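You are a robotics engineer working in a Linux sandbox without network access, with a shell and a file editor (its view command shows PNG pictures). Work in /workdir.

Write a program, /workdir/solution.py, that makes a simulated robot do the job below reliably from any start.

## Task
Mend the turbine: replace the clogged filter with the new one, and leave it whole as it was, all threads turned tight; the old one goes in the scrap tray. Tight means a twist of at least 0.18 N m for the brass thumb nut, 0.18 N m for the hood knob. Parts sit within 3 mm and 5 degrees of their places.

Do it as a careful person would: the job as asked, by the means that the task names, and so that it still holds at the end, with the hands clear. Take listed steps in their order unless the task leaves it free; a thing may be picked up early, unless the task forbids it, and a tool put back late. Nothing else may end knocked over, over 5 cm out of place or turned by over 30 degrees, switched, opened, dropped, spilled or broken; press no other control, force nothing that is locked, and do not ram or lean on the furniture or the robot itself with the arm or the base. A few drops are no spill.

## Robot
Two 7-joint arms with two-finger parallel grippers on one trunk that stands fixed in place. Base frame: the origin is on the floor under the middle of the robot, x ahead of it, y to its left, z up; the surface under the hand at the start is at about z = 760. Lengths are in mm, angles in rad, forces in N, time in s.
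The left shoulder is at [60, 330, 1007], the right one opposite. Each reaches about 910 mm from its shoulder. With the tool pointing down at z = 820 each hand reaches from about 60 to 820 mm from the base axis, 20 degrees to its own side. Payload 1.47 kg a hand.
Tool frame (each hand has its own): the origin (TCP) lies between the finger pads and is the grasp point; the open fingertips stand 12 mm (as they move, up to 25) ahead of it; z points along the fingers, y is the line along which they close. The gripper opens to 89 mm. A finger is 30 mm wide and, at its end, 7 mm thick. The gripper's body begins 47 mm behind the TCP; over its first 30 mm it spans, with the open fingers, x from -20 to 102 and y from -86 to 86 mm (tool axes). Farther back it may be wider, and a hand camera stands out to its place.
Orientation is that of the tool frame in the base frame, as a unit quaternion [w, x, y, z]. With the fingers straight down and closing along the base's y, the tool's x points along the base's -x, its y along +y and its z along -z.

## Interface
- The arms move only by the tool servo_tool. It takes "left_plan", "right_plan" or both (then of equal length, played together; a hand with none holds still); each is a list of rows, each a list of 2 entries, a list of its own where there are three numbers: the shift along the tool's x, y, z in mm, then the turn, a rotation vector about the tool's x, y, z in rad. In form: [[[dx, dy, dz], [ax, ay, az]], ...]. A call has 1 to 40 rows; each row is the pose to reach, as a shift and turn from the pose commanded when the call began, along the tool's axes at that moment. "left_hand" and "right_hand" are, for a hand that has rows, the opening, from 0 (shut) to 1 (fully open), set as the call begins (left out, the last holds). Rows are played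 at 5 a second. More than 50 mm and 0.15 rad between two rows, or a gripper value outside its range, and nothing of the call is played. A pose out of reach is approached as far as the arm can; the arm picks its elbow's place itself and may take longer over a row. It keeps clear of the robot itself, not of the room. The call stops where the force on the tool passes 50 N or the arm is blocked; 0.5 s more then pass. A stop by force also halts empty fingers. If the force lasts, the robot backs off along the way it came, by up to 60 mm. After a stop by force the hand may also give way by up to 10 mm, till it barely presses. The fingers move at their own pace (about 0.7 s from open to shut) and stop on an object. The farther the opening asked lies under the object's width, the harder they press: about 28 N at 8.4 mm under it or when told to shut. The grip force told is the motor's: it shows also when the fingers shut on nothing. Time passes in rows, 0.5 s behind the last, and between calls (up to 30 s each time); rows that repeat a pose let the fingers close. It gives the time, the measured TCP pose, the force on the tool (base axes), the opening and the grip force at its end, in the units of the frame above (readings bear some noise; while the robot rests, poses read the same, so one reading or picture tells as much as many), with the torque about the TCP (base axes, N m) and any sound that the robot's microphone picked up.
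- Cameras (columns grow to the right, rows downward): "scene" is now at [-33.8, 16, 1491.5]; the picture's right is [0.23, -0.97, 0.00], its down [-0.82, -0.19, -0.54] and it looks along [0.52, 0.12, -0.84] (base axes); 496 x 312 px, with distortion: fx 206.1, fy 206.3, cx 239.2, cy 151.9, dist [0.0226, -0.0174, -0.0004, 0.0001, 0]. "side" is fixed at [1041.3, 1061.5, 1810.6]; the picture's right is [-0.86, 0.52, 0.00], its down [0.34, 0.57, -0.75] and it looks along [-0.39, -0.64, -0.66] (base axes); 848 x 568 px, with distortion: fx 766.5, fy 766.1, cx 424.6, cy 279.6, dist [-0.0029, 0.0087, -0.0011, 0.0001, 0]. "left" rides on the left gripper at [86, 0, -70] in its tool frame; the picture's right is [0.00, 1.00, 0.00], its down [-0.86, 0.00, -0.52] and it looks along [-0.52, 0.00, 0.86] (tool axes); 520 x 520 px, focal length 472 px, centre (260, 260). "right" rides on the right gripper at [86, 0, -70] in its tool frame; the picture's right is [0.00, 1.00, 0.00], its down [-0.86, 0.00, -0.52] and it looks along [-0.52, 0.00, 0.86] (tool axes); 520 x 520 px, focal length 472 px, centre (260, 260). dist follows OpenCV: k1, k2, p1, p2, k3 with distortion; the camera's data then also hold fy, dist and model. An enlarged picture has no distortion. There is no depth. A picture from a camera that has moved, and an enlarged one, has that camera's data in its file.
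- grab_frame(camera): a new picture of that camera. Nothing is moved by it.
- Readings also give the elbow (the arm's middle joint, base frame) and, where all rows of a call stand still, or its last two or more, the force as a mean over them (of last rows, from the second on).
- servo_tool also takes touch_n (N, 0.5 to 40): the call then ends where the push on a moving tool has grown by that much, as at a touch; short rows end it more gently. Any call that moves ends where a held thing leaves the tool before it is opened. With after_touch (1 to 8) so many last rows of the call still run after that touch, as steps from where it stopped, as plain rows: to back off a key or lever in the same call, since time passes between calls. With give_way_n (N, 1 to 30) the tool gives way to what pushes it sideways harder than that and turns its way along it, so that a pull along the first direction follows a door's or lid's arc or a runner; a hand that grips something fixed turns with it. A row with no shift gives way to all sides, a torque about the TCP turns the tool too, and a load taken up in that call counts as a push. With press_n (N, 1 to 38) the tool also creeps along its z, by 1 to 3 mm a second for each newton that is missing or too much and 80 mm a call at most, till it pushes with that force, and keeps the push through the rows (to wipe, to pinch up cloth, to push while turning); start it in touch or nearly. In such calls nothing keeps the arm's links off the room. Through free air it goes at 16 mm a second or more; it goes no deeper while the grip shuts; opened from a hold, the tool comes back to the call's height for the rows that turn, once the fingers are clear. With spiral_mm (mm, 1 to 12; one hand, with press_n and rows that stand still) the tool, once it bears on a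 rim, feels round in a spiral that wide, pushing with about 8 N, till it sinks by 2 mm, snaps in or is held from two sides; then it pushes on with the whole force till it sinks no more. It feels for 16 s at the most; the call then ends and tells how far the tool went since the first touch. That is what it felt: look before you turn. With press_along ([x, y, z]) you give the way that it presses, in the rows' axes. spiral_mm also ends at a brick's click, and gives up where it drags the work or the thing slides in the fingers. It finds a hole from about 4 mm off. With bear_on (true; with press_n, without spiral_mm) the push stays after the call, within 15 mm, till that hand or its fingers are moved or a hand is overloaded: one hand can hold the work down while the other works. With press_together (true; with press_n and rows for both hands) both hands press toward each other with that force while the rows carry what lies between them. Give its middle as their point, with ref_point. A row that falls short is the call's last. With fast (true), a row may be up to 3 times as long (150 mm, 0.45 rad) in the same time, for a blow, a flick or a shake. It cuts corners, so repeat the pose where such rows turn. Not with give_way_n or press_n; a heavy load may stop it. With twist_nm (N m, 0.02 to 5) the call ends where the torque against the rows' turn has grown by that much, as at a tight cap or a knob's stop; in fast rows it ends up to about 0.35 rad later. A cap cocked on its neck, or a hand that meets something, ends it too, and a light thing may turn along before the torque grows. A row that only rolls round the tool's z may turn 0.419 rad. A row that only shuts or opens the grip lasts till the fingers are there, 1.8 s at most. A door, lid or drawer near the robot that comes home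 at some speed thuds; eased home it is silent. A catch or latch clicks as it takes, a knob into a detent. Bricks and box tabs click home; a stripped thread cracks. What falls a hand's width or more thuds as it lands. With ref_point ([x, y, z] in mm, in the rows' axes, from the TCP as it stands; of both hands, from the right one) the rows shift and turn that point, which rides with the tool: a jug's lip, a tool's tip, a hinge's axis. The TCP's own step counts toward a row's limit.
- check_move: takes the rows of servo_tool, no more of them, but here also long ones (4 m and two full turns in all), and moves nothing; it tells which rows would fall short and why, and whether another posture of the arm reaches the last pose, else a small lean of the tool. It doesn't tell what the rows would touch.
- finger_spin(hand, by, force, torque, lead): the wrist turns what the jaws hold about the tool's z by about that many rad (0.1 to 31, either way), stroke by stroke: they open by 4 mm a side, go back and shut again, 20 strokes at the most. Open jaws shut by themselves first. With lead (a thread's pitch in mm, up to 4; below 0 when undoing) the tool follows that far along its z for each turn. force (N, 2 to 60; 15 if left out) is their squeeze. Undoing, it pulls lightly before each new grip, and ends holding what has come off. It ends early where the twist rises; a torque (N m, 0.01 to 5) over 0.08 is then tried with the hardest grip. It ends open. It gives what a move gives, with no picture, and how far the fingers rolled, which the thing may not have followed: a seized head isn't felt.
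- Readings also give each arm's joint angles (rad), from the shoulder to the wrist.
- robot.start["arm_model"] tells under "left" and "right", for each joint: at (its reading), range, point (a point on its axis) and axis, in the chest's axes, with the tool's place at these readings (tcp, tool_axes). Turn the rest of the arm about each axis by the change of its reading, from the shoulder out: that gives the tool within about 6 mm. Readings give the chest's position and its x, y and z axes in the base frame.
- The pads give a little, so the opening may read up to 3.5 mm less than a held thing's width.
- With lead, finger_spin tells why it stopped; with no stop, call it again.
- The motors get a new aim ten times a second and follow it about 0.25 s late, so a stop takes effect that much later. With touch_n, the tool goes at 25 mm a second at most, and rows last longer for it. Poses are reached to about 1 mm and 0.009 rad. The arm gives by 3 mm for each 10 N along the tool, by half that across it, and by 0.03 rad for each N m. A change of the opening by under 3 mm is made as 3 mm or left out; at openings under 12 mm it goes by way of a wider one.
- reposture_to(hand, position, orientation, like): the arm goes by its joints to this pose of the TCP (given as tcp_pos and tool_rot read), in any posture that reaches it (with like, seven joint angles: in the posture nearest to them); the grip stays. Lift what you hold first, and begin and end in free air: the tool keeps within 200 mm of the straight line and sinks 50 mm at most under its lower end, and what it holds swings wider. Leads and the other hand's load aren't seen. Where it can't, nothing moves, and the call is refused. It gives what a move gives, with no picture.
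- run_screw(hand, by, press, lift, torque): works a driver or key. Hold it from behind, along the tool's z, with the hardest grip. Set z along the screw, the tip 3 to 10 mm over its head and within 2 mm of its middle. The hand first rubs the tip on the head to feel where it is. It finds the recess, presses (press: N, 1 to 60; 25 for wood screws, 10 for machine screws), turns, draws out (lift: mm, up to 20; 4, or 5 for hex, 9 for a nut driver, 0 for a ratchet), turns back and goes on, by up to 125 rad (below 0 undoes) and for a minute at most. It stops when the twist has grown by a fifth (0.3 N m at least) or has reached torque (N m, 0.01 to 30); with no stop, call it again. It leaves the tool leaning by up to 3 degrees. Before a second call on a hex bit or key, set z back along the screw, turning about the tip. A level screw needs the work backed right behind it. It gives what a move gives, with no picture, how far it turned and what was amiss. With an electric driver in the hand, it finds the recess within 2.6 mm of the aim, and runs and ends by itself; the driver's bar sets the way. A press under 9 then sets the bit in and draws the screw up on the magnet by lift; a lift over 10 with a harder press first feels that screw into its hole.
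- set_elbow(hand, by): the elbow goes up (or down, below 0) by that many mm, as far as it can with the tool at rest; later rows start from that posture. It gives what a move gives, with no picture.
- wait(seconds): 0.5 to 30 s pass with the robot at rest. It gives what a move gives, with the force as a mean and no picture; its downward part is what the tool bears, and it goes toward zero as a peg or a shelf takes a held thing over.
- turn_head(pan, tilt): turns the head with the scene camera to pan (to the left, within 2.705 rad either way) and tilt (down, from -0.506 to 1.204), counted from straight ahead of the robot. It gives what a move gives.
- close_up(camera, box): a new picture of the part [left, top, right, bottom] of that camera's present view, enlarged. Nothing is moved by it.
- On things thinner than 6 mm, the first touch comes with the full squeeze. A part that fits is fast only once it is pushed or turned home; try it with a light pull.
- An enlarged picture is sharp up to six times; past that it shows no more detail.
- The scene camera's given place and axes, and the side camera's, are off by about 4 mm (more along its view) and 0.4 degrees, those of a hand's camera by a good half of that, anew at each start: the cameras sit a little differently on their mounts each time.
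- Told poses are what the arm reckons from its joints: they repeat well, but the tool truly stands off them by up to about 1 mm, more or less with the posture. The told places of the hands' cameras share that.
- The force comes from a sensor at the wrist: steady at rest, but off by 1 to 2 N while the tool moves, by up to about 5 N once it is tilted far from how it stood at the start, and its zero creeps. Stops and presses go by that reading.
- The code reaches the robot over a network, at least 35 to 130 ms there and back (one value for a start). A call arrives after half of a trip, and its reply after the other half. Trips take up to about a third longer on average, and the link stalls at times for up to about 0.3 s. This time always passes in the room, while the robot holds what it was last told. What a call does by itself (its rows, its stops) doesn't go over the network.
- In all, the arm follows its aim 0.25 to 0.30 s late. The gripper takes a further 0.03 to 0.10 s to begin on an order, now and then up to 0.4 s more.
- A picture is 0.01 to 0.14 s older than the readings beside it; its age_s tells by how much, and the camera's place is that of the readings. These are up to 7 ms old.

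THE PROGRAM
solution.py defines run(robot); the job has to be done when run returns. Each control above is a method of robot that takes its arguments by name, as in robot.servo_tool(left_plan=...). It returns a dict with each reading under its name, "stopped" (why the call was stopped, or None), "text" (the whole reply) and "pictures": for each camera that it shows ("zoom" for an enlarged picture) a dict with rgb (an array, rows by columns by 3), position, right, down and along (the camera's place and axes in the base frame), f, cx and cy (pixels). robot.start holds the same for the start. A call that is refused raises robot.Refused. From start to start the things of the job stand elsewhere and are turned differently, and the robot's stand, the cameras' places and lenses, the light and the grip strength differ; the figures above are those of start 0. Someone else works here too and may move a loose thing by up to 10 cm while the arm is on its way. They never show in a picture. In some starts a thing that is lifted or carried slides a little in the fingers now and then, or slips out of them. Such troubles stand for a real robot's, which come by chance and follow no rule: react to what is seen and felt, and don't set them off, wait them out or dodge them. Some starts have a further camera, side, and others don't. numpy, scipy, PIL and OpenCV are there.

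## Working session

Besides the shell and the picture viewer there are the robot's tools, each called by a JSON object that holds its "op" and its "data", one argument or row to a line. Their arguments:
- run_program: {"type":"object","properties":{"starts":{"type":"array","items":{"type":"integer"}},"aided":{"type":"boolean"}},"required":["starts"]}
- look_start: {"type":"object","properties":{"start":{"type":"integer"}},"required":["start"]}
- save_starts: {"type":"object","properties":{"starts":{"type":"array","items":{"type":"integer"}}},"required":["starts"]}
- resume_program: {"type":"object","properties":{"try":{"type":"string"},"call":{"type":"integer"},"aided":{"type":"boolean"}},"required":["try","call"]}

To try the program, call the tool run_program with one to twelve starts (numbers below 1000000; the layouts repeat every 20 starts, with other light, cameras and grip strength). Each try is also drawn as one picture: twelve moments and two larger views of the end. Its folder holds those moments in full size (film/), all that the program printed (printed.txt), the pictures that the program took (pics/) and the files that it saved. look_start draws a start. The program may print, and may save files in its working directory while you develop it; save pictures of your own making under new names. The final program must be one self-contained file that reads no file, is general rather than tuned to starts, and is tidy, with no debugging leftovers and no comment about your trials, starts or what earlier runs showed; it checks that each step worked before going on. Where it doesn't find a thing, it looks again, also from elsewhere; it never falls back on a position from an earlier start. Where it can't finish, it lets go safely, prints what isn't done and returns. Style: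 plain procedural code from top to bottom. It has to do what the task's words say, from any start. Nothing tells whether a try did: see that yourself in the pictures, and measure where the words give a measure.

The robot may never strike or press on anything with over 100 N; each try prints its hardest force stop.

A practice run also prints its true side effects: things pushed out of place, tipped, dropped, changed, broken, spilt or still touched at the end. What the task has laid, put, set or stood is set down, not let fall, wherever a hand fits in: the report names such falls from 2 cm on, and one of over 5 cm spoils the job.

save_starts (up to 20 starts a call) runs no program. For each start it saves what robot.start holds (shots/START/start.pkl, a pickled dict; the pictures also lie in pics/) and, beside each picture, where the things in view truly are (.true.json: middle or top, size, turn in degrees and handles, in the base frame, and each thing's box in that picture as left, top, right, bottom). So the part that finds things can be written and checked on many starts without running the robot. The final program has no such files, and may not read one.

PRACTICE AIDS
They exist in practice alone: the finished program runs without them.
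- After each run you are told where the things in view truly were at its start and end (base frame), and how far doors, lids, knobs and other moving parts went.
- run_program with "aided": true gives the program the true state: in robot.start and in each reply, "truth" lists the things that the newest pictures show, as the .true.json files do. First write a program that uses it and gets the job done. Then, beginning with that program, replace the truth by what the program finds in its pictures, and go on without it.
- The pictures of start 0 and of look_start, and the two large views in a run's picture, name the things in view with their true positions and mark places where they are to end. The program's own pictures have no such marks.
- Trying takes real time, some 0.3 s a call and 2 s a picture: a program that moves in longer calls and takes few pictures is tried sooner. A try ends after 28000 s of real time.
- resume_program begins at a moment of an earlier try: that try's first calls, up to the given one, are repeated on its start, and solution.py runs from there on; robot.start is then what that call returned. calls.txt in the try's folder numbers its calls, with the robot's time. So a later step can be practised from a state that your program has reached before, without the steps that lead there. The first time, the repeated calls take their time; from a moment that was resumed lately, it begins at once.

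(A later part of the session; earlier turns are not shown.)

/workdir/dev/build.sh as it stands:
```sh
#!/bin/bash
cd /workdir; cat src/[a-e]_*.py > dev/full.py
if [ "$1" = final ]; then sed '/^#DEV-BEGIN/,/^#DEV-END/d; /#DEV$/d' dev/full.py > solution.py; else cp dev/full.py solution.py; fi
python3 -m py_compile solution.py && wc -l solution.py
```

```bash
cd /workdir; cat src/c_arm.py
```

```text
# ---------------------------------------------------------------- the arm
# A pose is (x, y, z, bearing, lean about x, lean about y) of a tool that points down; the bearing is the
# direction in which its camera stands out.

def leaning(position, bearing, lean=0.0):
    return np.r_[position, bearing, -lean * np.sin(bearing), lean * np.cos(bearing)]


def raised(pose, by):
    return pose + [0, 0, by, 0, 0, 0]


def turned(pose, by):
    return pose + [0, 0, 0, by, 0, 0]


def attitude(pose):
    turn = Rotation.from_rotvec([pose[4], pose[5], 0]) * Rotation.from_rotvec(pose[3] * UP)
    return turn.as_matrix() * [1, -1, -1]


def along(bearing):
    return np.array([np.cos(bearing), np.sin(bearing), 0.0])


def heading(place):
    """The bearing at which the wrist is in the middle of its travel."""
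    x, y = place[:2] - SHOULDERS[S['hand']]
    return np.arctan2(y, x)


def stretch(xy, hand=None):
    return np.linalg.norm(xy - SHOULDERS[hand or S['hand']], axis=-1)


def stud_pose(z, turn=0.0):
    return leaning([*S['stud'], z], heading(S['stud']) + turn)


def spare_reach(pose):
    """How much farther the arm could stretch or fold at this pose."""
    wrist = pose[:3] - 247 * attitude(pose)[:, 2]
    out = stretch(wrist[:2])
    return min(649 - np.hypot(out - 76, wrist[2] - 1007), out - 180)


def facing(spot, bearing, distance):
    """A pose that points at the spot from this far off: from straight above, or aslant if the arm is too short."""
    poses = [np.r_[spot, bearing, leaning(spot, heading(spot), -lean)[4:]] for lean in np.linspace(0, 0.8, 17)]
    for pose in poses:
        pose[:3] -= distance * attitude(pose)[:, 2]
    return max(poses, key=lambda pose: min(spare_reach(pose), 12))


def lowest(pose, corners):
    return pose[2] + (corners @ attitude(pose)[2]).min()


def reading(name):
    return S['reading'][S['hand'] + '_' + name]


def measured():
    position = np.array(reading('tcp_pos'), float)
    turn = Rotation.from_quat(np.roll(reading('tool_rot'), -1)).as_matrix() * [1, -1, -1]
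    lean = np.cross(UP, turn[:, 2]) / np.sinc(np.arccos(min(turn[2, 2], 1.0)) / np.pi)
    bearing = (Rotation.from_rotvec(-lean) * Rotation.from_matrix(turn)).as_rotvec()[2]
    rough = heading(position) + reading('joint angles')[6] * (1 if S['hand'] == 'left' else -1)
    return np.r_[position, bearing + 2 * np.pi * round((rough - bearing) / (2 * np.pi)), lean[:2]]


def use_hand(hand):
    S['hand'] = hand
    S['pose'] = measured()


def move(*goals, step=40.0, settle=0, **options):
    """Go through the goals on straight lines. False if a touch, a twist or the arm's length ended the move early."""
    path = [S['pose']]
    for goal in goals:
        way = goal - path[-1]
        rows = int(max(np.linalg.norm(way[:3]) / step, np.linalg.norm(way[3:]) / 0.14)) + 1
        path += list(np.linspace(path[-1], goal, rows + 1)[1:])
    path += path[-1:] * settle
    for first in range(1, len(path), 40):
        start, poses = S['pose'], path[first:first + 40]
        back = attitude(start).T
        plan = [[(back @ (pose - start)[:3]).tolist(), Rotation.from_matrix(back @ attitude(pose)).as_rotvec().tolist()]
                for pose in poses]
        S['reading'] = S['robot'].servo_tool(**{S['hand'] + '_plan': plan}, **options)
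        stop, reached = S['reading']['stopped'], measured()
        S['pose'] = poses[-1].copy()
        short = np.linalg.norm((reached - S['pose'])[:3]) > 6
        if stop and "row's line" in stop and np.allclose(np.delete(start, 2), np.delete(poses[-1], 2), atol=0.01):
            S['pose'][2] = reached[2]
        elif stop or short or 'spiral_mm' in options:
            S['pose'] = reached
        elif 'press_n' in options:
            S['pose'][2] = reached[2]
        elif not options:
            S['pose'] += (reached - S['pose']) * [0.5, 0.5, 0.5, 0.3, 0.3, 0.3]
        check_hold()
        if stop and not {'touch_n', 'twist_nm', 'spiral_mm'} & set(options):
            raise Setback('the arm was stopped: ' + stop)
        if stop or short:
            return False
    return True


def held_place(pose):
    middle, pitch = S['grip']
    x, y, z = attitude(pose) @ [np.sin(pitch), 0, -np.cos(pitch)]
    return np.r_[pose[:3] + attitude(pose) @ middle, np.arctan2(np.hypot(x, y), z), np.arctan2(y, x)]


def held_foot(pose):
    """The level of the held part's lowest point."""
    place = held_place(pose)
    return place[2] - rise_of(PARTS[S['held']]['shape'], place[3])


def check_hold():
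    name = S['held']
    if name and (reading('width') < S['width'] - 6 or 'left the tool' in (S['reading']['stopped'] or '')):
        S['held'] = None
        if name not in S['stack']:
            below = held_place(S['pose'])[:2]
            S['loose'][name] = standing(PARTS[name]['shape'], np.r_[below, surface(below)])
        raise Setback('the %s slipped from the fingers' % name)


def set_fingers(opening):
    move(S['pose'], **{S['hand'] + '_hand': min(opening / FULL_OPENING, 1.0)})


def feel_to(z, force=3.0, step=2.0):
    """Go straight up or down to z; True if the tool met something on the way."""
    return not move(raised(S['pose'], z - S['pose'][2]), step=step, touch_n=force)


def spin(by, pitch, torque):
    """Turn a threaded part stroke by stroke (clockwise if by is positive); return why that ended, if it did."""
    lead = pitch if by > 0 else -pitch
    S['reading'] = S['robot'].finger_spin(hand=S['hand'], by=by, force=15, torque=torque, lead=lead)
    S['pose'] = measured()
    return S['reading']['stopped'] or ''


# ---------------------------------------------------------------- the cameras

def camera_axes(pic):
    return np.c_[pic['right'], pic['down'], pic['along']]


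def with_mount(pic, mount):
    """The picture with its camera shifted and turned by the mount's error, given in the camera's axes."""
    axes = camera_axes(pic)
    right, down, along = (axes @ Rotation.from_rotvec(mount[3:]).as_matrix()).T
    return dict(pic, position=pic['position'] + axes @ mount[:3], right=right, down=down, along=along)


def enlarge(camera, view, size, points):
    pixels = project(view, points)
    low = np.clip(pixels.min(0), 0, np.subtract(size, 40))
    high = np.clip(pixels.max(0), low + 40, size)
    return S['robot'].close_up(camera=camera, box=np.r_[low, high].round().astype(int).tolist())['pictures']['zoom']


def hand_picture(points=None):
    """A picture of the hand camera, enlarged to these points if any are given."""
    if points is None:
        pic = S['robot'].grab_frame(camera=S['hand'])['pictures'][S['hand']]
    else:
        pose = measured()
        axes = attitude(pose)
        view = dict(position=pose[:3] + axes @ CAMERA, right=axes[:, 1], down=axes @ [-0.857, 0, -0.515],
                    along=axes @ [-0.515, 0, 0.857], f=472, cx=260, cy=260)
        pic = enlarge(S['hand'], view, (520, 520), points)
    return with_mount(pic, S['mount']) if S['hand'] == S['worker'] else pic


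def head_picture(points):
    """A picture of the head camera, enlarged to these points."""
    view = S['head view']
    pic = enlarge('scene', view, view['rgb'].shape[1::-1], points)
    pic['head'] = np.array(S['head shift']) #DEV
    return dict(pic, position=pic['position'] + np.r_[S['head shift'], 0])


def turn_head(pan, tilt):
    S['reading'] = S['robot'].turn_head(pan=float(pan), tilt=tilt)
    S['head view'] = S['robot'].grab_frame(camera='scene')['pictures']['scene']


# ---------------------------------------------------------------- keeping clear of things

def placed(points, place):
    return Rotation.from_rotvec(place[2] * UP).apply(points) + [place[0], place[1], 0]


def within(xy, place, half_sides):
    cos, sin = np.cos(place[2]), np.sin(place[2])
    return (abs((xy - place[:2]) @ [[cos, -sin], [sin, cos]]) < half_sides).all(-1)


def surface(xy):
    """The level of the table, the tray or the turbine at these places."""
    level = np.where(within(xy, S['tray'], (54, 49)), TRAY_FLOOR, TABLE)
    level = np.where(within(xy, np.r_[S['stud'], S['case turn']], (60, 80)), DECK, level)
    distance = np.linalg.norm(xy - S['stud'], axis=-1)
    for name in S['stack']:
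        for radius, height in PARTS[name]['shape']:
            level = np.maximum(level, (distance < radius) * (PARTS[name]['seat'] + height))
    return level


def seat_of(name):
    return standing(PARTS[name]['shape'], np.r_[S['stud'], PARTS[name]['seat']])


def leaflet_stand():
    """Points on the leaflet's stand, taken a little larger because it is seen only from afar."""
    points = grid([-3.5, 0, 0], (100, 217, 0), (9.25, 15.5, 1))
    points[:, 2] = np.interp(points[:, 0], [-100, 52, 100], [TABLE, 1030, TABLE])
    return placed(points, S['leaflet'])


def obstacles(skip=None):
    """Points on the upper sides of all that stands on the bench."""
    case = np.r_[grid([0, 0, DECK], (60, 80, 0), 10), grid([0, 88, 812], (12, 6, 0), 6)]
    clouds = [leaflet_stand(), placed(case, [*S['stud'], S['case turn']]),
              straight_outline(TRAY_EDGES, S['tray'][None], 12)[0][0],
              grid([S['racks'], 0, RACK_TOP], (0, 900, 0), 15), around(S['stud'], 4, 900, STUD_TIP)]
    places = {name: seat_of(name) for name in S['stack']}
    clouds += [shell(PARTS[name]['shape'], place) for name, place in {**places, **S['loose']}.items() if name != skip]
    return np.vstack(clouds)


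def clearance(pose, points, opening, held=None):
    """The least distance from the points to the gripper and its load, taken as boxes that reach far up."""
    half = opening / 2
    boxes = [(-15, 15, half + 8, 25), (-15, 15, half + 15, 11), (-17, 17, half + 26, -5), (-20, 20, half + 41, -28),
             (-36, 36, 47, -47), (0, 103, 16, -47), (-53, 0, 13, -75), (-48, 48, 48, -130)]
    if held:
        shape, (middle, pitch) = PARTS[held]['shape'], S['grip']
        boxes.append((middle[0] - rise_of(shape, pitch + LYING), middle[0] + rise_of(shape, pitch - LYING),
                      radius_of(shape), middle[2] + rise_of(shape, pitch)))
    x, y, z = ((points - pose[:3]) @ attitude(pose)).T
    back, front, side, depth = np.array(boxes, float).T[..., None]
    gaps = np.maximum([np.maximum(back - x, x - front), abs(y) - side, z - depth], 0)
    return np.linalg.norm(gaps, axis=0).min()


def cleared(pose, points):
    """The pose, raised over the points that are in its way and drawn in to within reach."""
    pose = pose.copy()
    while True:
        if clearance(pose, points, reading('width'), S['held']) < 12 or lowest(pose, BODY) < TABLE + 12:
            pose[2] += 4
        elif spare_reach(pose) < 2 and stretch(pose[:2]) > 500:
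            pose[:2] -= 4 * along(heading(pose))[:2]
        else:
            return pose


def unwind():
    """Lift the hand, and bring the arm back to its plain posture."""
    high = np.r_[SHOULDERS[S['hand']] + 380 * along(heading(S['pose']))[:2], 1180.0]
    move(raised(S['pose'], 1060.0 - S['pose'][2]))
    move(np.r_[high, S['pose'][3:]])
    orientation = np.roll(Rotation.from_matrix(attitude(leaning(high, heading(high)))).as_quat(), 1)
    S['reading'] = S['robot'].reposture_to(hand=S['hand'], position=high.tolist(), orientation=orientation.tolist(),
                                           like=PLAIN_POSTURE)
    S['pose'] = measured()
    check_hold()


def follow(path):
    """Go along the path, higher where something stands in its way; an empty hand feels its way in among the parts."""
    points = obstacles()
    path = np.array([cleared(pose, points) for pose in path])
    levels, end = np.pad(path[:, 2], 1, mode='edge'), path[-1].copy()
    path[:, 2] = np.max([levels[:-2], levels[1:-1], levels[2:]], 0)
    care = dict(touch_n=10.0) if not S['held'] and lowest(end, FINGERTIPS) < TABLE + height_of(HOOD) else {}
    move(*[cleared(pose, points) for pose in path], end, step=30.0 if S['held'] else 45.0, settle=1, **care)
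    if S['reading']['stopped']:
        raise Setback('the hand met something on its way')
    if abs(reading('joint angles')[4]) > 2.2 and np.linalg.norm(S['pose'][4:]) < 0.5:
        unwind()
        raise Setback('the arm had wound itself up')


def travel(goal):
    way = goal - S['pose']
    follow(np.linspace(S['pose'], goal, int(max(np.linalg.norm(way[:2]) / 25, np.linalg.norm(way[3:]) / 0.13)) + 2))


def route(start, goal):
    """A short way across the bench that keeps to bare table, away from its edges and from other things."""
    spots, room = S['map'][:, :2], S['map'][:, 2]
    for name, place in S['loose'].items():
        room = np.minimum(room, np.linalg.norm(spots - place[:2], axis=1) - radius_of(PARTS[name]['shape']))
    risk = 1 + np.clip(radius_of(PARTS[S['held']]['shape']) + 45 - room, 0, 60) / 15
    risk += 10 * (within(spots, S['tray'], (70, 65)) | (spots[:, 0] < S['edge'] + 30) | (stretch(spots) > EASY_REACH))
    tree = cKDTree(spots)
    here, there = tree.query_pairs(28, output_type='ndarray').T
    costs = np.linalg.norm(spots[here] - spots[there], axis=1) * (risk[here] + risk[there])
    first, last = tree.query([start, goal])[1]
    onward = dijkstra(csr_matrix((costs, (here, there)), [len(spots)] * 2), False, last, True)[1]
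    cells = [first]
    while cells[-1] != last:
        cells.append(onward[cells[-1]])
    return np.vstack([start, spots[cells[1:-1]], goal])


def carry(goal):
    """Take the held part to the goal close over bare table, where it would come to no harm if it fell."""
    spots = route(held_place(S['pose'])[:2], held_place(goal)[:2])
    path = np.linspace(S['pose'], goal, max(len(spots), int(np.linalg.norm((goal - S['pose'])[3:]) / 0.13) + 2))
    for pose, share in zip(path[1:-1], np.linspace(0, len(spots) - 1, len(path))[1:]):
        pose[:2] += [np.interp(share, range(len(spots)), column) for column in spots.T] - held_place(pose)[:2]
        pose[2] += TABLE + HOVER - held_foot(pose)
    follow(path)


def roomiest(name, poses, costs):
    """Which of these poses leaves most room to open the fingers round the part, less its cost; and that room.

    A pose costs more if the hand was blocked on its way to a like one."""
    points = obstacles(skip=name)
    distances = np.linalg.norm(points[:, :2] - poses[0][:2], axis=1)
    points = points[distances <= max(330, distances.min())]
    rooms = [min(clearance(pose, points, S['width'] + 14), spare_reach(raised(pose, 60))) for pose in poses]
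    turns = [abs(pose[3] - heading(pose)) for pose in poses]
    for blocked in S['blocked']:
        costs = costs + 40 * (np.linalg.norm((poses - blocked) / [30, 30, 30, 0.5, 0.1, 0.1], axis=1) < 1)
    best = np.argmax(np.minimum(rooms, 25) + 8 * np.minimum(rooms, 5) - 1.5 * np.array(turns) - costs)
    return best, rooms[best]


def plan_grip(name, place, endwise=False):
    """Choose the grip for a resting part; return its pose and the room round the gripper.

    A lying part that is hemmed in is taken endwise, by its faces, so that it can be laid somewhere else."""
    shape, axis, upright = PARTS[name]['shape'], axis_of(place), place[3] == STANDING
    height, bottom = height_of(shape), place[2] - rise_of(shape, place[3])
    level, S['width'] = (height / 2, height) if endwise else PARTS[name]['waist'] if upright else girth_of(shape)
    turns = np.linspace(-2.6, 2.6, 27)
    if STANDING < place[3] < INVERTED:
        turns = (place[4] - heading(place) + np.array([0, np.pi]) + endwise * np.pi / 2) % (2 * np.pi) - np.pi
    poses, grips, costs = [], [], []
    for turn, lean, shift in product(turns[abs(turns) < 2.95].clip(-2.7, 2.7), np.arange(-7, 6) * 0.15, (0, -7, 7)):
        pose = leaning(place[:3] + (level - height / 2) * axis, heading(place) + turn, lean)
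        axes = attitude(pose)
        pose[:3] += axes @ [shift, 0, -PADS]
        lift = max(bottom + (level - 6 if upright else 1.5) - lowest(pose, FINGERTIPS), 0)
        pose[2] += lift
        if lowest(pose, BODY) > bottom + 4 and (lift < 6 or not upright) and (lean > -0.8 or abs(turn) < 0.7):
            pitch = -0.55 if endwise else np.arctan2(axis @ axes[:, 0], -axis @ axes[:, 2])
            askew = abs(lean) if upright or endwise else abs(pitch + np.clip(-pitch, -1.2, 0.6))
            poses.append(pose)
            grips.append(((place[:3] - pose[:3]) @ axes, pitch))
            costs.append(2 * abs(shift) + 50 * askew + 3 * lift * upright)
    best, room = roomiest(name, poses, costs)
    if room < 1.5 and place[3] == LYING and height < 70 and not endwise:
        return plan_grip(name, place, endwise=True)
    S['grip'] = grips[best]
    return poses[best], room


def pose_for(spot, bearing):
    """The pose that stands the held part on this spot, as nearly upright as the tool can lean there."""
    middle, pitch = S['grip']
    for lean in np.linspace(np.clip(-pitch, *LEANS), 0, 28):
        pose = leaning(spot + rise_of(PARTS[S['held']]['shape'], pitch + lean) * UP, bearing, lean)
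        pose[:3] -= attitude(pose) @ middle
        if lowest(pose, BODY) > spot[2] - 4:
            break
    return raised(pose, max(spot[2] + 4 - lowest(pose, BODY), 0))


def plan_release(spot):
    """The pose for standing the held part on this spot, and the room round the gripper."""
    widest = 0.3 if S['grip'][1] > 0.5 else 2.6  # a steep lean has to stay in the arm's own plane
    poses = [pose_for(spot, heading(spot) + turn) for turn in np.linspace(-widest, widest, 27)]
    best, room = roomiest(S['held'], poses, 0.0)
    return poses[best], room
```

```bash
cd /workdir; cat src/b_see.py; cat dev/resume.py; cat /tmp/q.py
```

```text
# ---------------------------------------------------------------- shapes
# The place of a part is (x, y, z of its middle, tilt of its axis, bearing toward which its top is tilted).

def radius_of(shape):
    return max(radius for radius, _ in shape)


def height_of(shape):
    return max(level for _, level in shape)


def size_of(shape):
    """How far a shape extends from its middle."""
    return np.hypot(radius_of(shape), height_of(shape) / 2)


def girth_of(shape):
    """The level and the width of a shape's widest stretch."""
    levels = [level for radius, level in shape if radius > radius_of(shape) - 0.6]
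    return (min(levels) + max(levels)) / 2, 2 * radius_of(shape)


def rise_of(shape, tilt):
    """How high the middle of a tilted shape is over its lowest point."""
    middle = height_of(shape) / 2
    return np.max([radius * abs(np.sin(tilt)) + (middle - level) * np.cos(tilt) for radius, level in shape], 0)


def axis_of(place):
    tilt, bearing = place[..., 3], place[..., 4]
    return np.stack([np.sin(tilt) * np.cos(bearing), np.sin(tilt) * np.sin(bearing), np.cos(tilt)], -1)


def standing(shape, foot):
    return np.r_[foot + height_of(shape) / 2 * UP, STANDING, 0.0]


def around(xy, radius, *levels):
    """Points on level circles."""
    angles = np.arange(12) * np.pi / 6
    return np.array([[xy[0] + radius * np.cos(a), xy[1] + radius * np.sin(a), z] for a in angles for z in levels])


def shell(shape, place):
    """Points on the rims of a turned shape."""
    rims = np.vstack([around((0, 0), radius, level) for radius, level in shape])
    return place[:3] + Rotation.from_euler('yz', place[3:]).apply(rims - height_of(shape) / 2 * UP)


def grid(centre, span, step):
    axes = [c + s * np.arange(-np.ceil(w / s), np.ceil(w / s) + 1) for c, w, s in np.broadcast(centre, span, step)]
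    return np.stack(np.meshgrid(*axes, indexing='ij'), -1).reshape(-1, len(axes))


def turned_outline(shape, feet, axes, eye, count=36):
    """Rims and flanks of a turned shape at many places: points, tangents, and which of them the eye sees."""
    corners = np.array(shape, float)
    bore = max(corners[0, 0], corners[-1, 0])
    sides = np.roll(corners, -1, 0) - corners
    axes = np.broadcast_to(axes, feet.shape)
    high = ((eye - feet) * axes).sum(1, keepdims=True)
    toward = eye - feet - high * axes
    far = np.linalg.norm(toward, axis=1, keepdims=True) + 1e-6
    curves = []
    for (radius, level), after, before in zip(corners, sides, np.roll(sides, 1, 0)):
        angle = (np.arange(count) + 0.5) * 2 * np.pi / count
        faces = [side[1] * (far * np.cos(angle) - radius) > side[0] * (high - level) for side in (after, before)]
        if radius <= bore:
            seen = faces[0 if level == corners[0, 1] else 1] & (radius > 0)
        elif before[0] * after[1] > before[1] * after[0]:
            seen = faces[0] | faces[1]
        else:
            seen = faces[0] & faces[1]
        curves.append(np.broadcast_arrays(angle, radius, level, seen, False))
        if abs(after[0]) < 0.5 and after[1] > 5:
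            dots = count // 4 if abs(axes[:, 2]).min() > 0.85 else int(count * after[1] / height_of(shape))
            angle = np.arccos(np.minimum(radius / far, 1)) * np.repeat([-1, 1], dots)
            along = np.tile(np.arange(dots) + 0.5, 2) / dots
            curves.append(np.broadcast_arrays(angle, radius + after[0] * along, level + after[1] * along,
                                              far > radius, True))
    columns = [np.hstack(column) for column in zip(*curves)]
    angle, radius, level, seen, flank = (column[:, columns[3].any(0)] for column in columns)
    x, y = radius * np.cos(angle), radius * np.sin(angle)
    mouth = corners[:, 1].argmin()  # the corners up to this one lie in a hollow
    hollow = np.isin(radius, corners[:mouth + 1, 0]) & (mouth > 0)
    seen &= ~hollow | (high < 0)
    for disc_radius, disc_level in corners[corners[:, 0] > bore]:
        share = (disc_level - level) / (high - level + 1e-9)
        beside = np.hypot(x + share * (far - x), y - share * y) > disc_radius - 0.1
        seen &= np.where(hollow, ~beside, beside | (radius == bore)) | (share <= 0) | (share > 1)
    basis = np.stack([toward / far, np.cross(axes, toward / far), axes], 1)
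    tangents = np.stack([-y / radius * ~flank, x / radius * ~flank, flank], -1)
    return feet[:, None] + np.stack([x, y, level], -1) @ basis, tangents @ basis, seen


def straight_outline(edges, places, count=24):
    """The same for a chain of straight edges at many places (x, y, turn)."""
    corners = np.array(edges, float)
    ways = np.diff(corners, axis=0)
    points = (corners[:-1, None] + ways[:, None] * ((np.arange(count) + 0.5) / count)[:, None]).reshape(-1, 3)
    tangents = np.repeat(ways / np.linalg.norm(ways, axis=1, keepdims=True), count, 0)
    turns = Rotation.from_rotvec(-places[:, 2:] * UP).as_matrix()
    return points @ turns + (places * [1, 1, 0])[:, None], tangents @ turns, np.ones((len(places), len(points)), bool)


# ---------------------------------------------------------------- fitting outlines to pictures

def project(pic, points):
    offset = np.asarray(points, float) - pic['position']
    scale = pic['f'] / np.maximum(offset @ pic['along'], 1.0)
    return np.stack([pic['cx'] - 0.5 + scale * (offset @ pic['right']),
                     pic['cy'] - 0.5 + scale * (offset @ pic['down'])], -1)


def sample(image, pixels):
    pixels = pixels.astype(np.float32)
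    return cv2.remap(image, pixels[..., 0], pixels[..., 1], cv2.INTER_LINEAR)


def log_colour(pic):
    return np.log(cv2.GaussianBlur(pic['rgb'].astype(np.float32), (0, 0), 1.3) + 12)


def tints(pic):
    """How blue, how red and how brassy each pixel is."""
    red, green, blue = np.moveaxis(log_colour(pic), -1, 0)
    return dict(blue=blue - red, red=np.minimum(red - green, red + blue - 2 * green),
                brass=np.minimum(red, green) - blue)


def colour_mask(pic, colour):
    masks = {name: tint > (0.18 if name == 'red' else 0.3) for name, tint in tints(pic).items()}
    masks['grey'] = ~np.any(list(masks.values()), 0)
    return masks[colour].astype(np.float32)


def coloured_patch(pic, colour, level, size):
    """The middle of the square before the robot, at this level, that has most of this colour."""
    cells, tint = grid([500, 0, level], (400, 500, 0), 5.0).reshape(161, -1, 3), tints(pic)[colour]
    plan = sample(np.clip(tint - np.median(tint), 0, 0.5), project(pic, cells))
    mean = cv2.blur(plan, (size // 5, size // 5), borderType=cv2.BORDER_CONSTANT)
    return cells.reshape(-1, 3)[mean.argmax(), :2]


def edge_field(pic, blur):
    """For each pixel the doubled direction of its edge, as a vector whose length tells how clear the edge is."""
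    key = ('edges', round(2 * np.log2(max(blur, 1.0))))
    if key not in pic:
        blur = 2 ** (key[1] / 2)
        smooth = cv2.GaussianBlur(16 * np.sqrt(pic['rgb'].astype(np.float32) + 4), (0, 0), blur)
        du, dv = (cv2.Sobel(smooth, -1, *order) * blur / 8 for order in ((1, 0), (0, 1)))
        uu, vv, uv = (du * du).mean(2), (dv * dv).mean(2), (du * dv).mean(2)
        strength = np.sqrt(uu + vv)
        gain = (0.6 + 0.4 * strength / (strength + 12)) / (uu + vv + 1)
        pic[key] = np.dstack([(uu - vv) * gain, 2 * uv * gain]).astype(np.float32)
    return pic[key]


def edge_support(pic, outline, blur):
    """For each outline, about the share of it that lies along edges of the picture."""
    points, tangents, seen = outline
    pixels = project(pic, points)
    du, dv = np.moveaxis(project(pic, points + 0.2 * tangents) - pixels, -1, 0)
    shown = seen & (pixels > 1).all(-1) & (pixels < np.subtract(pic['rgb'].shape[1::-1], 2)).all(-1)
    field = sample(edge_field(pic, blur), pixels)
    length = np.hypot(du, dv) + 1e-6
    match = (field[..., 0] * (dv * dv - du * du) - field[..., 1] * 2 * du * dv) / length
    return (match * shown).sum(1) / np.maximum((length * shown).sum(1), 0.7 * (length * seen).sum(1) + 1e-6)


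def fit(pic, model, centre, span, step, weight=None):
    """Search the model's parameters from coarse to fine; return the best ones and their support.

    The weight, if given, tells beforehand how plausible each guess is."""
    step = np.broadcast_to(step, len(centre)).astype(float)
    depth = np.linalg.norm(model(np.array([centre], float))[0][0].mean(0) - pic['position'])
    guesses = grid(centre, span, step)
    while True:
        support = weight(guesses) if weight else np.ones(len(guesses))
        pixels = step[0] * pic['f'] / depth
        plausible = np.flatnonzero(support)
        for first in range(0, len(plausible), 1500):
            batch = plausible[first:first + 1500]
            support[batch] *= edge_support(pic, model(guesses[batch]), pixels / 2)
        best = guesses[np.argsort(-support)[:60]]
        if pixels < 0.5:
            return best[0], support.max()
        step = step / 2
        neighbours = best[:, None] + grid(0, step * (np.asarray(span) > 0), step)
        guesses = np.unique(neighbours.reshape(-1, len(step)).round(6), axis=0)


def fit_upright(pic, shape, near, span, rise=0.0):
    """The foot of an upright turned shape, up to span beside near and up to rise over or under it."""
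    step = min(span / 4, radius_of(shape) / 7)
    return fit(pic, lambda feet: turned_outline(shape, feet, UP, pic['position']), near, (span, span, rise), step)


def fit_floating(pic, shape, near, span):
    """The foot of an upright turned shape whose distance is told by its size."""
    middle = near + height_of(shape) / 2 * UP - pic['position']
    ray = middle / np.linalg.norm(middle)
    basis = np.array([pic['right'], np.cross(ray, pic['right']), ray])
    step = radius_of(shape) / 20
    best, support = fit(pic, lambda shifts: turned_outline(shape, near + shifts @ basis, UP, pic['position']),
                        np.zeros(3), (span, span, 8), (step, step, 4))
    return near + best @ basis, support


def fit_askew(pic, shape, near, span, rise):
    """The place of a turned shape that leans a little, with its top up to span beside near and rise over or under."""
    height, step = height_of(shape), radius_of(shape) / 8

    def model(guesses):
        axes = np.c_[guesses[:, 3:], np.sqrt(1 - (guesses[:, 3:] ** 2).sum(1))]
        return turned_outline(shape, guesses[:, :3] - height * axes, axes, pic['position'])

    best, support = fit(pic, model, (*near, 0, 0), (span, span, rise, 0.29, 0.29), (step, step, 2 * step, 0.1, 0.1))
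    place = np.r_[best[:3], np.arcsin(np.hypot(*best[3:])), np.arctan2(best[4], best[3])]
    place[:3] -= height / 2 * axis_of(place)
    return place, support


def fit_straight(pic, edges, near, span, turn_span):
    """Place and turn of a thing with straight edges."""
    step = min(span / 4, 6.0)
    size = np.abs(np.array(edges)[:, :2]).max()
    return fit(pic, lambda places: straight_outline(edges, places), near, (span, span, turn_span),
               (step, step, step / size))


def likely_pixels(pic, name, near):
    """For each pixel, how well the middle of this part could lie there: its colour fits and no leaflet is before it."""
    part = PARTS[name]
    likely = np.ones(pic['rgb'].shape[:2], np.float32)
    if 'colour' in part:
        size = radius_of(part['shape']) * pic['f'] / np.linalg.norm(np.r_[near[:2], TABLE] - pic['position'])
        glare = pic['rgb'][..., 1] > 248
        share = cv2.GaussianBlur(np.maximum(colour_mask(pic, part['colour']), glare), (0, 0), size / 2)
        likely = np.clip(5 * share - (2.5 if part['colour'] == 'grey' else 0.5), 0, 1)
    return cv2.fillConvexPoly(likely, cv2.convexHull(project(pic, leaflet_stand()).astype(np.int32)), 0)


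def fit_resting(pic, name, near, span, only_standing=False):
    """The place of a part that rests on the bench, freely or leaning on something, up to span from near."""
    part, shape = PARTS[name], PARTS[name]['shape']
    taken = [(place[:2], radius_of(PARTS[other]['shape'])) for other, place in S['loose'].items() if other != name]
    likely, props = likely_pixels(pic, name, near), cKDTree(obstacles(skip=name)[:, :2])

    def places(guesses):
        tilts = tilt + guesses[:, 2]
        return np.c_[guesses[:, :2], surface(guesses[:, :2]) + rise_of(shape, tilts), tilts, guesses[:, 3]]

    def model(guesses):
        middles = places(guesses)
        axes = axis_of(middles)
        return turned_outline(shape, middles[:, :3] - height_of(shape) / 2 * axes, axes, pic['position'])

    def weight(guesses):
        spots = guesses[:, :2]
        free = [np.linalg.norm(spots - xy, axis=1) > r + 4 for xy, r in taken + [(S['stud'], radius_of(shape))]]
        free += [spots[:, 0] > S['edge'] - 15, spots[:, 0] < S['racks']]
        if play:
            free += [props.query(spots)[0] < size_of(shape), abs(guesses[:, 2]) < play + 0.1]
        column, row = np.round(project(pic, places(guesses)[:, :3])).astype(int).T
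        shown = (column >= 0) & (column < likely.shape[1]) & (row >= 0) & (row < likely.shape[0])
        nearness = 1 - 0.0015 * np.linalg.norm(spots - near[:2], axis=1)
        return np.all(free + [shown], 0) * likely[row * shown, column * shown] * nearness

    best, best_support = None, -1.0
    for tilt, play in [(tilt, 0.0) for tilt in part['tilts']] + [(0.8, 0.5) if part.get('even') else (LYING, 1.25)]:
        aslant = STANDING < tilt < INVERTED
        step = min(span / 5, radius_of(shape) / (4 if play else 5 if aslant else 7))
        guess, support = fit(pic, model, (*near[:2], 0, 0), (span, span, play, np.pi * aslant),
                             (step, step, 0.25, 0.3 if play else 0.2), weight)
        note('      tilt', tilt, guess, support) #DEV
        if support > 1.15 * best_support:
            best, best_support = places(guess[None])[0], support
        if only_standing or best_support > (0.5 if tilt == part['tilts'][-1] else 0.6 if tilt == STANDING else 1.0):
            break
    if part.get('even') and axis_of(best) @ axis_of(S['loose'][name]) < -0.1:
        best[3:] = np.pi - best[3], best[4] + np.pi
    return best, best_support


def fit_held(pic, pose, name):
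    """The middle of an upright part between the fingers, in the tool's axes, and its pitch toward the camera."""
    shape, axes = PARTS[name]['shape'], attitude(pose)
    height = height_of(shape)
    top = np.array([S['grip'][0][0], 0, S['grip'][0][2] - height / 2])
    ray = (top - CAMERA) / np.linalg.norm(top - CAMERA)
    basis = np.array([[ray[2], 0, -ray[0]], [0, 1, 0], ray])

    def in_tool(guesses):
        pitch = guesses[:, 3]
        axis = np.stack([np.sin(pitch), 0 * pitch, -np.cos(pitch)], -1)
        return top + guesses[:, :3] @ basis - height * axis, axis

    def model(guesses):
        feet, part_axes = in_tool(guesses)
        return turned_outline(shape, pose[:3] + feet @ axes.T, part_axes @ axes.T, pic['position'])

    pitch = np.clip(S['grip'][1], -0.3, 0.3)
    best, support = fit(pic, model, (0, 0, 0, pitch), (10, 0.8, 12, 0.36), (0.8, 0.8, 3.0, 0.06))
    foot, axis = in_tool(best[None])
    record('held', name, pic, np.r_[best[:3] @ basis, best[3]], support, foot=pose[:3] + axes @ foot[0], axis=axes @ axis[0]) #DEV
    return (foot[0] + height / 2 * axis[0], best[3]), support
"""resume.py run call [extra.py]: solution.py that restores the state of that call and goes on"""
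import sys,pickle,base64,zlib,glob
run=glob.glob('/workdir/runs/'+sys.argv[1])[0]; call=int(sys.argv[2])
snap,m=pickle.load(open(run+'/snap.pkl','rb')); s=dict({'blocked':[]},**snap[call],map=m)
body=open(sys.argv[3]).read() if len(sys.argv)>3 else 'def probe():\n    work(STEPS[S["step"]:])\n'
open('/workdir/solution.py','w').write(open('/workdir/dev/full.py').read()+'\n\n'+body+'''

def run(robot):
    import base64, zlib
    S.update(pickle.loads(zlib.decompress(base64.b64decode(%r))))
    S.update(robot=Spy(robot), reading=robot.start)
    if S['hand'] + '_width' not in robot.start: S['reading'] = S['robot'].wait(seconds=0.5)
    S['head view'] = S['robot'].grab_frame(camera='scene')['pictures']['scene']
    try: probe()
    finally: dump()
'''%base64.b64encode(zlib.compress(pickle.dumps(s))).decode())
print({k:s[k] for k in('step','held','stack')})
INJECT = 0
def probe():
    use_hand('right')
    print(attempt(remove, 'hood'), S['loose'])
    hand_picture()
```

```bash
cd /workdir; dev/build.sh; python3 dev/resume.py 059_start210 390 /tmp/q.py
```

```text
1453 solution.py
{'step': 2, 'held': None, 'stack': ['old filter', 'plate', 'nut', 'hood']}
```

{"op": "resume_program", "data": {
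  "try": "059_start210",
  "call": 390
}}

```text
start 210: the program ran to its end; ended at 2388 s after 164 calls; force stops 0; side effects: none; picture: runs/061_start210/film.png
truly, at the start (base frame, mm): new filter middle [365.0, 70.0, 782.0], turned -93.0 degrees; filter hood middle [475.0, 120.0, 884.0], turned -90.0 degrees; hood knob middle [475.0, 120.0, 942.0], turned -90.0 degrees; scrap tray top [490.0, -70.0, 764.0], turned -90.0 degrees; spray turbine middle [475.0, 127.0, 851.0], turned -90.0 degrees; rack pole middle [634.0, 318.0, 874.0], turned -152.0 degrees; rack pole middle [648.0, 142.0, 874.0], turned 161.0 degrees
truly, at the end (base frame, mm): new filter middle [365.0, 70.0, 782.0], turned -93.0 degrees; filter hood middle [480.0, 136.0, 900.0], turned -116.0 degrees; hood knob middle [448.0, -217.0, 768.0], turned 163.0 degrees; clogged filter middle [475.0, 120.0, 861.0], turned -100.0 degrees; scrap tray top [490.0, -70.0, 764.0], turned -90.0 degrees; spray turbine middle [475.0, 127.0, 851.0], turned -90.0 degrees; rack pole middle [648.0, 142.0, 874.0], turned 161.0 degrees; rack pole middle [634.0, 318.0, 874.0], turned -152.0 degrees; scrap tray middle [490.0, -70.0, 772.0], turned -90.0 degrees; spray turbine leaflet middle [444.0, 508.0, 893.0], turned -88.0 degrees
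Setback: the fingers met something beside the hood
Setback: the fingers met something beside the hood
Setback: the fingers met something beside the hood
Setback: the fingers met something beside the hood
Setback: the fingers met something beside the hood
Setback: the fingers met something beside the hood
False {'new filter': array([365.99,  68.76, 782.5 ,   0.  ,   0.  ]), 'knob': array([ 448. , -217. ,  768.5,    0. ,    0. ])}
```

```bash
cd /workdir; grep -v "tilt " runs/061_start210/log.txt | cut -c1-260 | head -70; ls runs/061_start210/pics | head -50
```

```text
   #392 2146s servo  [476.5, 120.6, 995.3] j 0.7 0.5 0.1 1.3 -0.1 1.4 0.0 F [1.4, -0.3, -1.2] Tz -0.02 w 88.8  
   #393 2148s servo  [476.2, 119.0, 1044.9] j 0.7 0.5 0.1 1.1 -0.1 1.5 0.0 F [1.5, -0.7, -1.2] Tz -0.02 w 88.8  
#394 2148s case case pic 394 [476.84 120.24   0.  ] support 0.64 
   #395 2150s servo  [476.2, 120.1, 994.5] j 0.8 0.5 0.1 1.3 -0.0 1.3 0.0 F [1.7, -0.7, -1.3] Tz -0.02 w 88.8  
#396 2150s tip tip pic 396 [472.87 115.63 942.  ] support 0.1 
   #397 2154s servo  [477.0, 119.9, 1045.1] j 0.9 0.5 -0.1 1.1 0.0 1.5 1.2 F [1.6, -0.5, -1.1] Tz -0.01 w 88.8  
#398 2154s case case pic 398 [476.84 119.68   0.  ] support 0.49 
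   #399 2156s servo  [476.4, 119.9, 995.0] j 0.9 0.5 -0.1 1.3 0.0 1.4 1.2 F [1.5, -0.7, -1.1] Tz -0.02 w 88.8  
#400 2156s tip tip pic 400 [473.09 119.57 942.  ] support 0.07 
   #401 2161s servo  [477.1, 119.9, 1045.0] j 0.6 0.5 0.3 1.1 -0.2 1.5 -1.1 F [1.5, -0.5, -1.1] Tz -0.01 w 88.8  
#402 2161s case case pic 402 [475.34 120.05   0.  ] support 0.58 
   #403 2163s servo  [474.9, 119.5, 994.7] j 0.6 0.5 0.3 1.3 -0.2 1.4 -1.1 F [1.4, -0.4, -1.0] Tz -0.01 w 88.8  
#404 2163s tip tip pic 404 [471.43 117.27 942.  ] support 0.06 
   #405 2167s servo  [475.3, 120.2, 1045.0] j 0.7 0.5 0.1 1.1 -0.1 1.5 0.0 F [1.6, -0.5, -0.9] Tz -0.02 w 88.8  
#406 2167s case case pic 406 [476.27 120.05   0.  ] support 0.64 
   #407 2169s servo  [476.3, 119.8, 994.6] j 0.7 0.5 0.1 1.3 -0.1 1.4 0.0 F [1.4, -0.5, -1.3] Tz -0.02 w 88.8  
#408 2169s tip tip pic 408 [471.61 115.98 942.  ] support 0.09 
   #409 2171s servo  [476.3, 120.0, 995.0] j 0.7 0.5 0.1 1.3 -0.1 1.4 0.0 F [1.4, -0.7, -1.1] Tz -0.02 w 88.8  
#410 2171s top hood pic 410 [477.27 122.12 835.31] support 0.05 
#411 2171s askew hood pic 411 [480.73 135.12 899.66   0.44   1.22] support 0.68 
#412 2171s watch new filter pic 412 [365.99  68.27 782.5    0.     0.  ] support 0.72 
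#413 2171s watch knob pic 413 [ 449.56 -218.56  768.5     0.      0.  ] support 0.74 
   #414 2180s servo  [476.3, 120.0, 995.0] j 0.7 0.5 0.1 1.3 -0.1 1.4 0.0 F [1.3, -0.6, -1.1] Tz -0.01 w 54.1  
   #415 2181s servo  [483.1, 141.2, 985.5] j 0.8 0.9 0.1 0.6 -0.1 1.8 0.1 F [1.5, -0.4, -1.0] Tz -0.06 w 54.1  
   #416 2182s servo {'touch_n': 4.0} [483.2, 141.6, 984.1] j 0.9 1.0 0.1 0.4 -0.1 1.9 0.0 F [1.5, -0.4, -0.9] Tz -0.06 w 54.1  
#416 2182s SETBACK the fingers met something beside the hood
   #417 2184s servo  [483.1, 141.5, 983.9] j 0.9 1.0 0.1 0.4 -0.1 1.9 0.0 F [1.5, -0.3, -1.0] Tz -0.06 w 68.1  
   #418 2184s servo {'touch_n': 8.0} [481.8, 140.4, 987.4] j 0.9 1.0 0.1 0.4 -0.1 1.9 0.0 F [1.4, -0.4, -0.9] Tz -0.06 w 68.1  
   #419 2186s servo  [481.8, 140.4, 987.5] j 0.9 1.0 0.1 0.4 -0.1 1.9 0.0 F [1.3, -0.4, -1.0] Tz -0.06 w 88.8  
   #420 2188s servo  [476.6, 119.6, 1044.6] j 0.8 0.5 -0.0 1.1 0.0 1.5 -0.0 F [1.5, -0.2, -1.1] Tz -0.01 w 88.8  
#421 2188s case case pic 421 [476.46 120.24  -0.  ] support 0.63 
   #422 2190s servo  [476.7, 120.0, 994.6] j 0.8 0.5 -0.0 1.3 0.0 1.4 -0.0 F [1.5, -0.7, -1.1] Tz -0.02 w 88.8  
#423 2190s tip tip pic 423 [472.18 115.9  942.  ] support 0.09 
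   #424 2193s servo  [476.3, 120.5, 1045.2] j 0.9 0.5 -0.2 1.1 0.1 1.5 1.1 F [1.4, -0.6, -0.7] Tz -0.01 w 88.8  
#425 2193s case case pic 425 [477.21 119.68  -0.  ] support 0.5 
   #426 2196s servo  [476.6, 119.8, 994.9] j 1.0 0.5 -0.2 1.3 0.1 1.4 1.1 F [1.5, -0.4, -1.3] Tz -0.01 w 88.8  
#427 2196s tip tip pic 427 [473.25 119.14 942.  ] support 0.08 
   #428 2201s servo  [477.7, 119.9, 1044.9] j 0.7 0.5 0.2 1.1 -0.1 1.5 -1.2 F [1.2, -0.3, -1.1] Tz -0.02 w 88.8  
#429 2201s case case pic 429 [475.34 119.87   0.  ] support 0.58 
   #430 2203s servo  [474.8, 119.3, 995.3] j 0.7 0.5 0.2 1.3 -0.1 1.4 -1.2 F [1.6, -0.6, -1.1] Tz -0.02 w 88.8  
#431 2203s tip tip pic 431 [472.18 116.7  942.  ] support 0.08 
   #432 2207s servo  [475.6, 119.7, 1045.3] j 0.8 0.5 -0.0 1.1 0.0 1.5 -0.0 F [1.3, -0.6, -0.9] Tz -0.02 w 88.8  
#433 2207s case case pic 433 [476.27 120.43   0.  ] support 0.63 
   #434 2209s servo  [476.2, 120.1, 995.2] j 0.8 0.5 0.0 1.3 -0.0 1.4 -0.0 F [1.5, -0.4, -0.9] Tz -0.02 w 88.8  
#435 2209s tip tip pic 435 [471.72 115.98 942.  ] support 0.1 
   #436 2210s servo  [476.2, 120.1, 995.1] j 0.8 0.5 0.0 1.3 -0.0 1.4 -0.0 F [1.4, -0.4, -0.9] Tz -0.02 w 88.8  
#437 2210s top hood pic 437 [475.84 120.93 833.12] support 0.04 
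#438 2210s askew hood pic 438 [481.67 135.81 899.93   0.42   1.28] support 0.68 
#439 2210s watch new filter pic 439 [365.99  68.27 782.5    0.     0.  ] support 0.72 
#440 2210s watch knob pic 440 [ 449.56 -218.56  768.5     0.      0.  ] support 0.74 
   #441 2220s servo  [476.2, 120.1, 995.1] j 0.8 0.5 0.0 1.3 0.0 1.4 0.0 F [1.5, -0.4, -0.6] Tz -0.01 w 54.1  
   #442 2222s servo  [483.4, 143.2, 985.1] j 0.9 1.0 -0.0 0.5 -0.1 1.9 0.0 F [1.6, -0.2, -0.8] Tz -0.06 w 54.1  
   #443 2223s servo {'touch_n': 4.0} [482.4, 142.0, 983.5] j 0.9 1.0 -0.0 0.4 -0.1 1.9 0.0 F [1.3, -0.2, -0.8] Tz -0.05 w 54.1  
#443 2223s SETBACK the fingers met something beside the hood
   #444 2224s servo  [482.2, 142.1, 983.7] j 0.9 1.0 -0.0 0.4 -0.1 1.9 0.0 F [1.3, -0.2, -0.8] Tz -0.05 w 68.1  
   #445 2225s servo {'touch_n': 8.0} [481.7, 141.5, 988.0] j 0.9 1.0 -0.0 0.4 -0.1 1.9 0.0 F [1.3, -0.4, -0.7] Tz -0.05 w 68.1  
   #446 2226s servo  [481.7, 141.4, 988.0] j 0.9 1.0 -0.0 0.4 -0.1 1.9 0.0 F [1.3, -0.3, -0.6] Tz -0.05 w 88.8  
   #447 2228s servo  [475.8, 120.3, 1044.4] j 0.9 0.5 -0.1 1.1 0.1 1.5 -0.0 F [1.3, -0.4, -1.0] Tz -0.01 w 88.8  
#448 2228s case case pic 448 [476.27 120.43  -0.  ] support 0.62 
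   #449 2230s servo  [475.9, 120.7, 995.4] j 0.9 0.5 -0.1 1.3 0.1 1.4 -0.0 F [1.4, -0.3, -1.0] Tz -0.01 w 88.8  
#450 2230s tip tip pic 450 [472.52 115.77 942.  ] support 0.08 
   #451 2234s servo  [476.2, 120.1, 1045.0] j 1.0 0.5 -0.3 1.1 0.1 1.5 1.1 F [1.2, -0.5, -0.9] Tz -0.01 w 88.8  
#452 2234s case case pic 452 [477.21 119.68  -0.  ] support 0.49 
   #453 2236s servo  [477.6, 119.7, 994.8] j 1.0 0.5 -0.3 1.3 0.1 1.4 1.1 F [1.3, 0.0, -1.0] Tz -0.01 w 88.8  
#454 2236s tip tip pic 454 [473.09 118.93 942.  ] support 0.08 
   #455 2241s servo  [477.1, 120.1, 1044.9] j 0.8 0.5 0.1 1.1 -0.0 1.5 -1.2 F [1.3, -0.5, -0.9] Tz 0.0 w 88.8  
#456 2241s case case pic 456 [475.52 120.05   0.  ] support 0.59 
   #457 2243s servo  [475.8, 120.1, 995.1] j 0.8 0.5 0.1 1.3 -0.1 1.4 -1.2 F [1.2, -0.3, -0.9] Tz 0.0 w 88.8  
#458 2243s tip tip pic 458 [475.79 115.39 942.  ] support 0.06 
   #459 2247s servo  [475.5, 119.7, 1044.7] j 0.9 0.5 -0.1 1.1 0.0 1.5 -0.0 F [1.1, -0.6, -1.0] Tz -0.01 w 88.8  
441_zoom.json
441_zoom.png
442_scene.json
442_scene.png
445_right.json
445_right.png
447_zoom.json
447_zoom.png
449_right.json
449_right.png
451_zoom.json
451_zoom.png
453_right.json
453_right.png
455_zoom.json
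455_zoom.png
457_right.json
457_right.png
459_zoom.json
459_zoom.png
461_zoom.json
461_zoom.png
462_zoom.json
462_zoom.png
463_zoom.json
463_zoom.png
464_zoom.json
464_zoom.png
472_right.json
472_right.png
474_zoom.json
474_zoom.png
476_right.json
476_right.png
478_zoom.json
478_zoom.png
480_right.json
480_right.png
482_zoom.json
482_zoom.png
484_right.json
484_right.png
486_zoom.json
486_zoom.png
488_zoom.json
488_zoom.png
489_zoom.json
489_zoom.png
490_zoom.json
490_zoom.png
```

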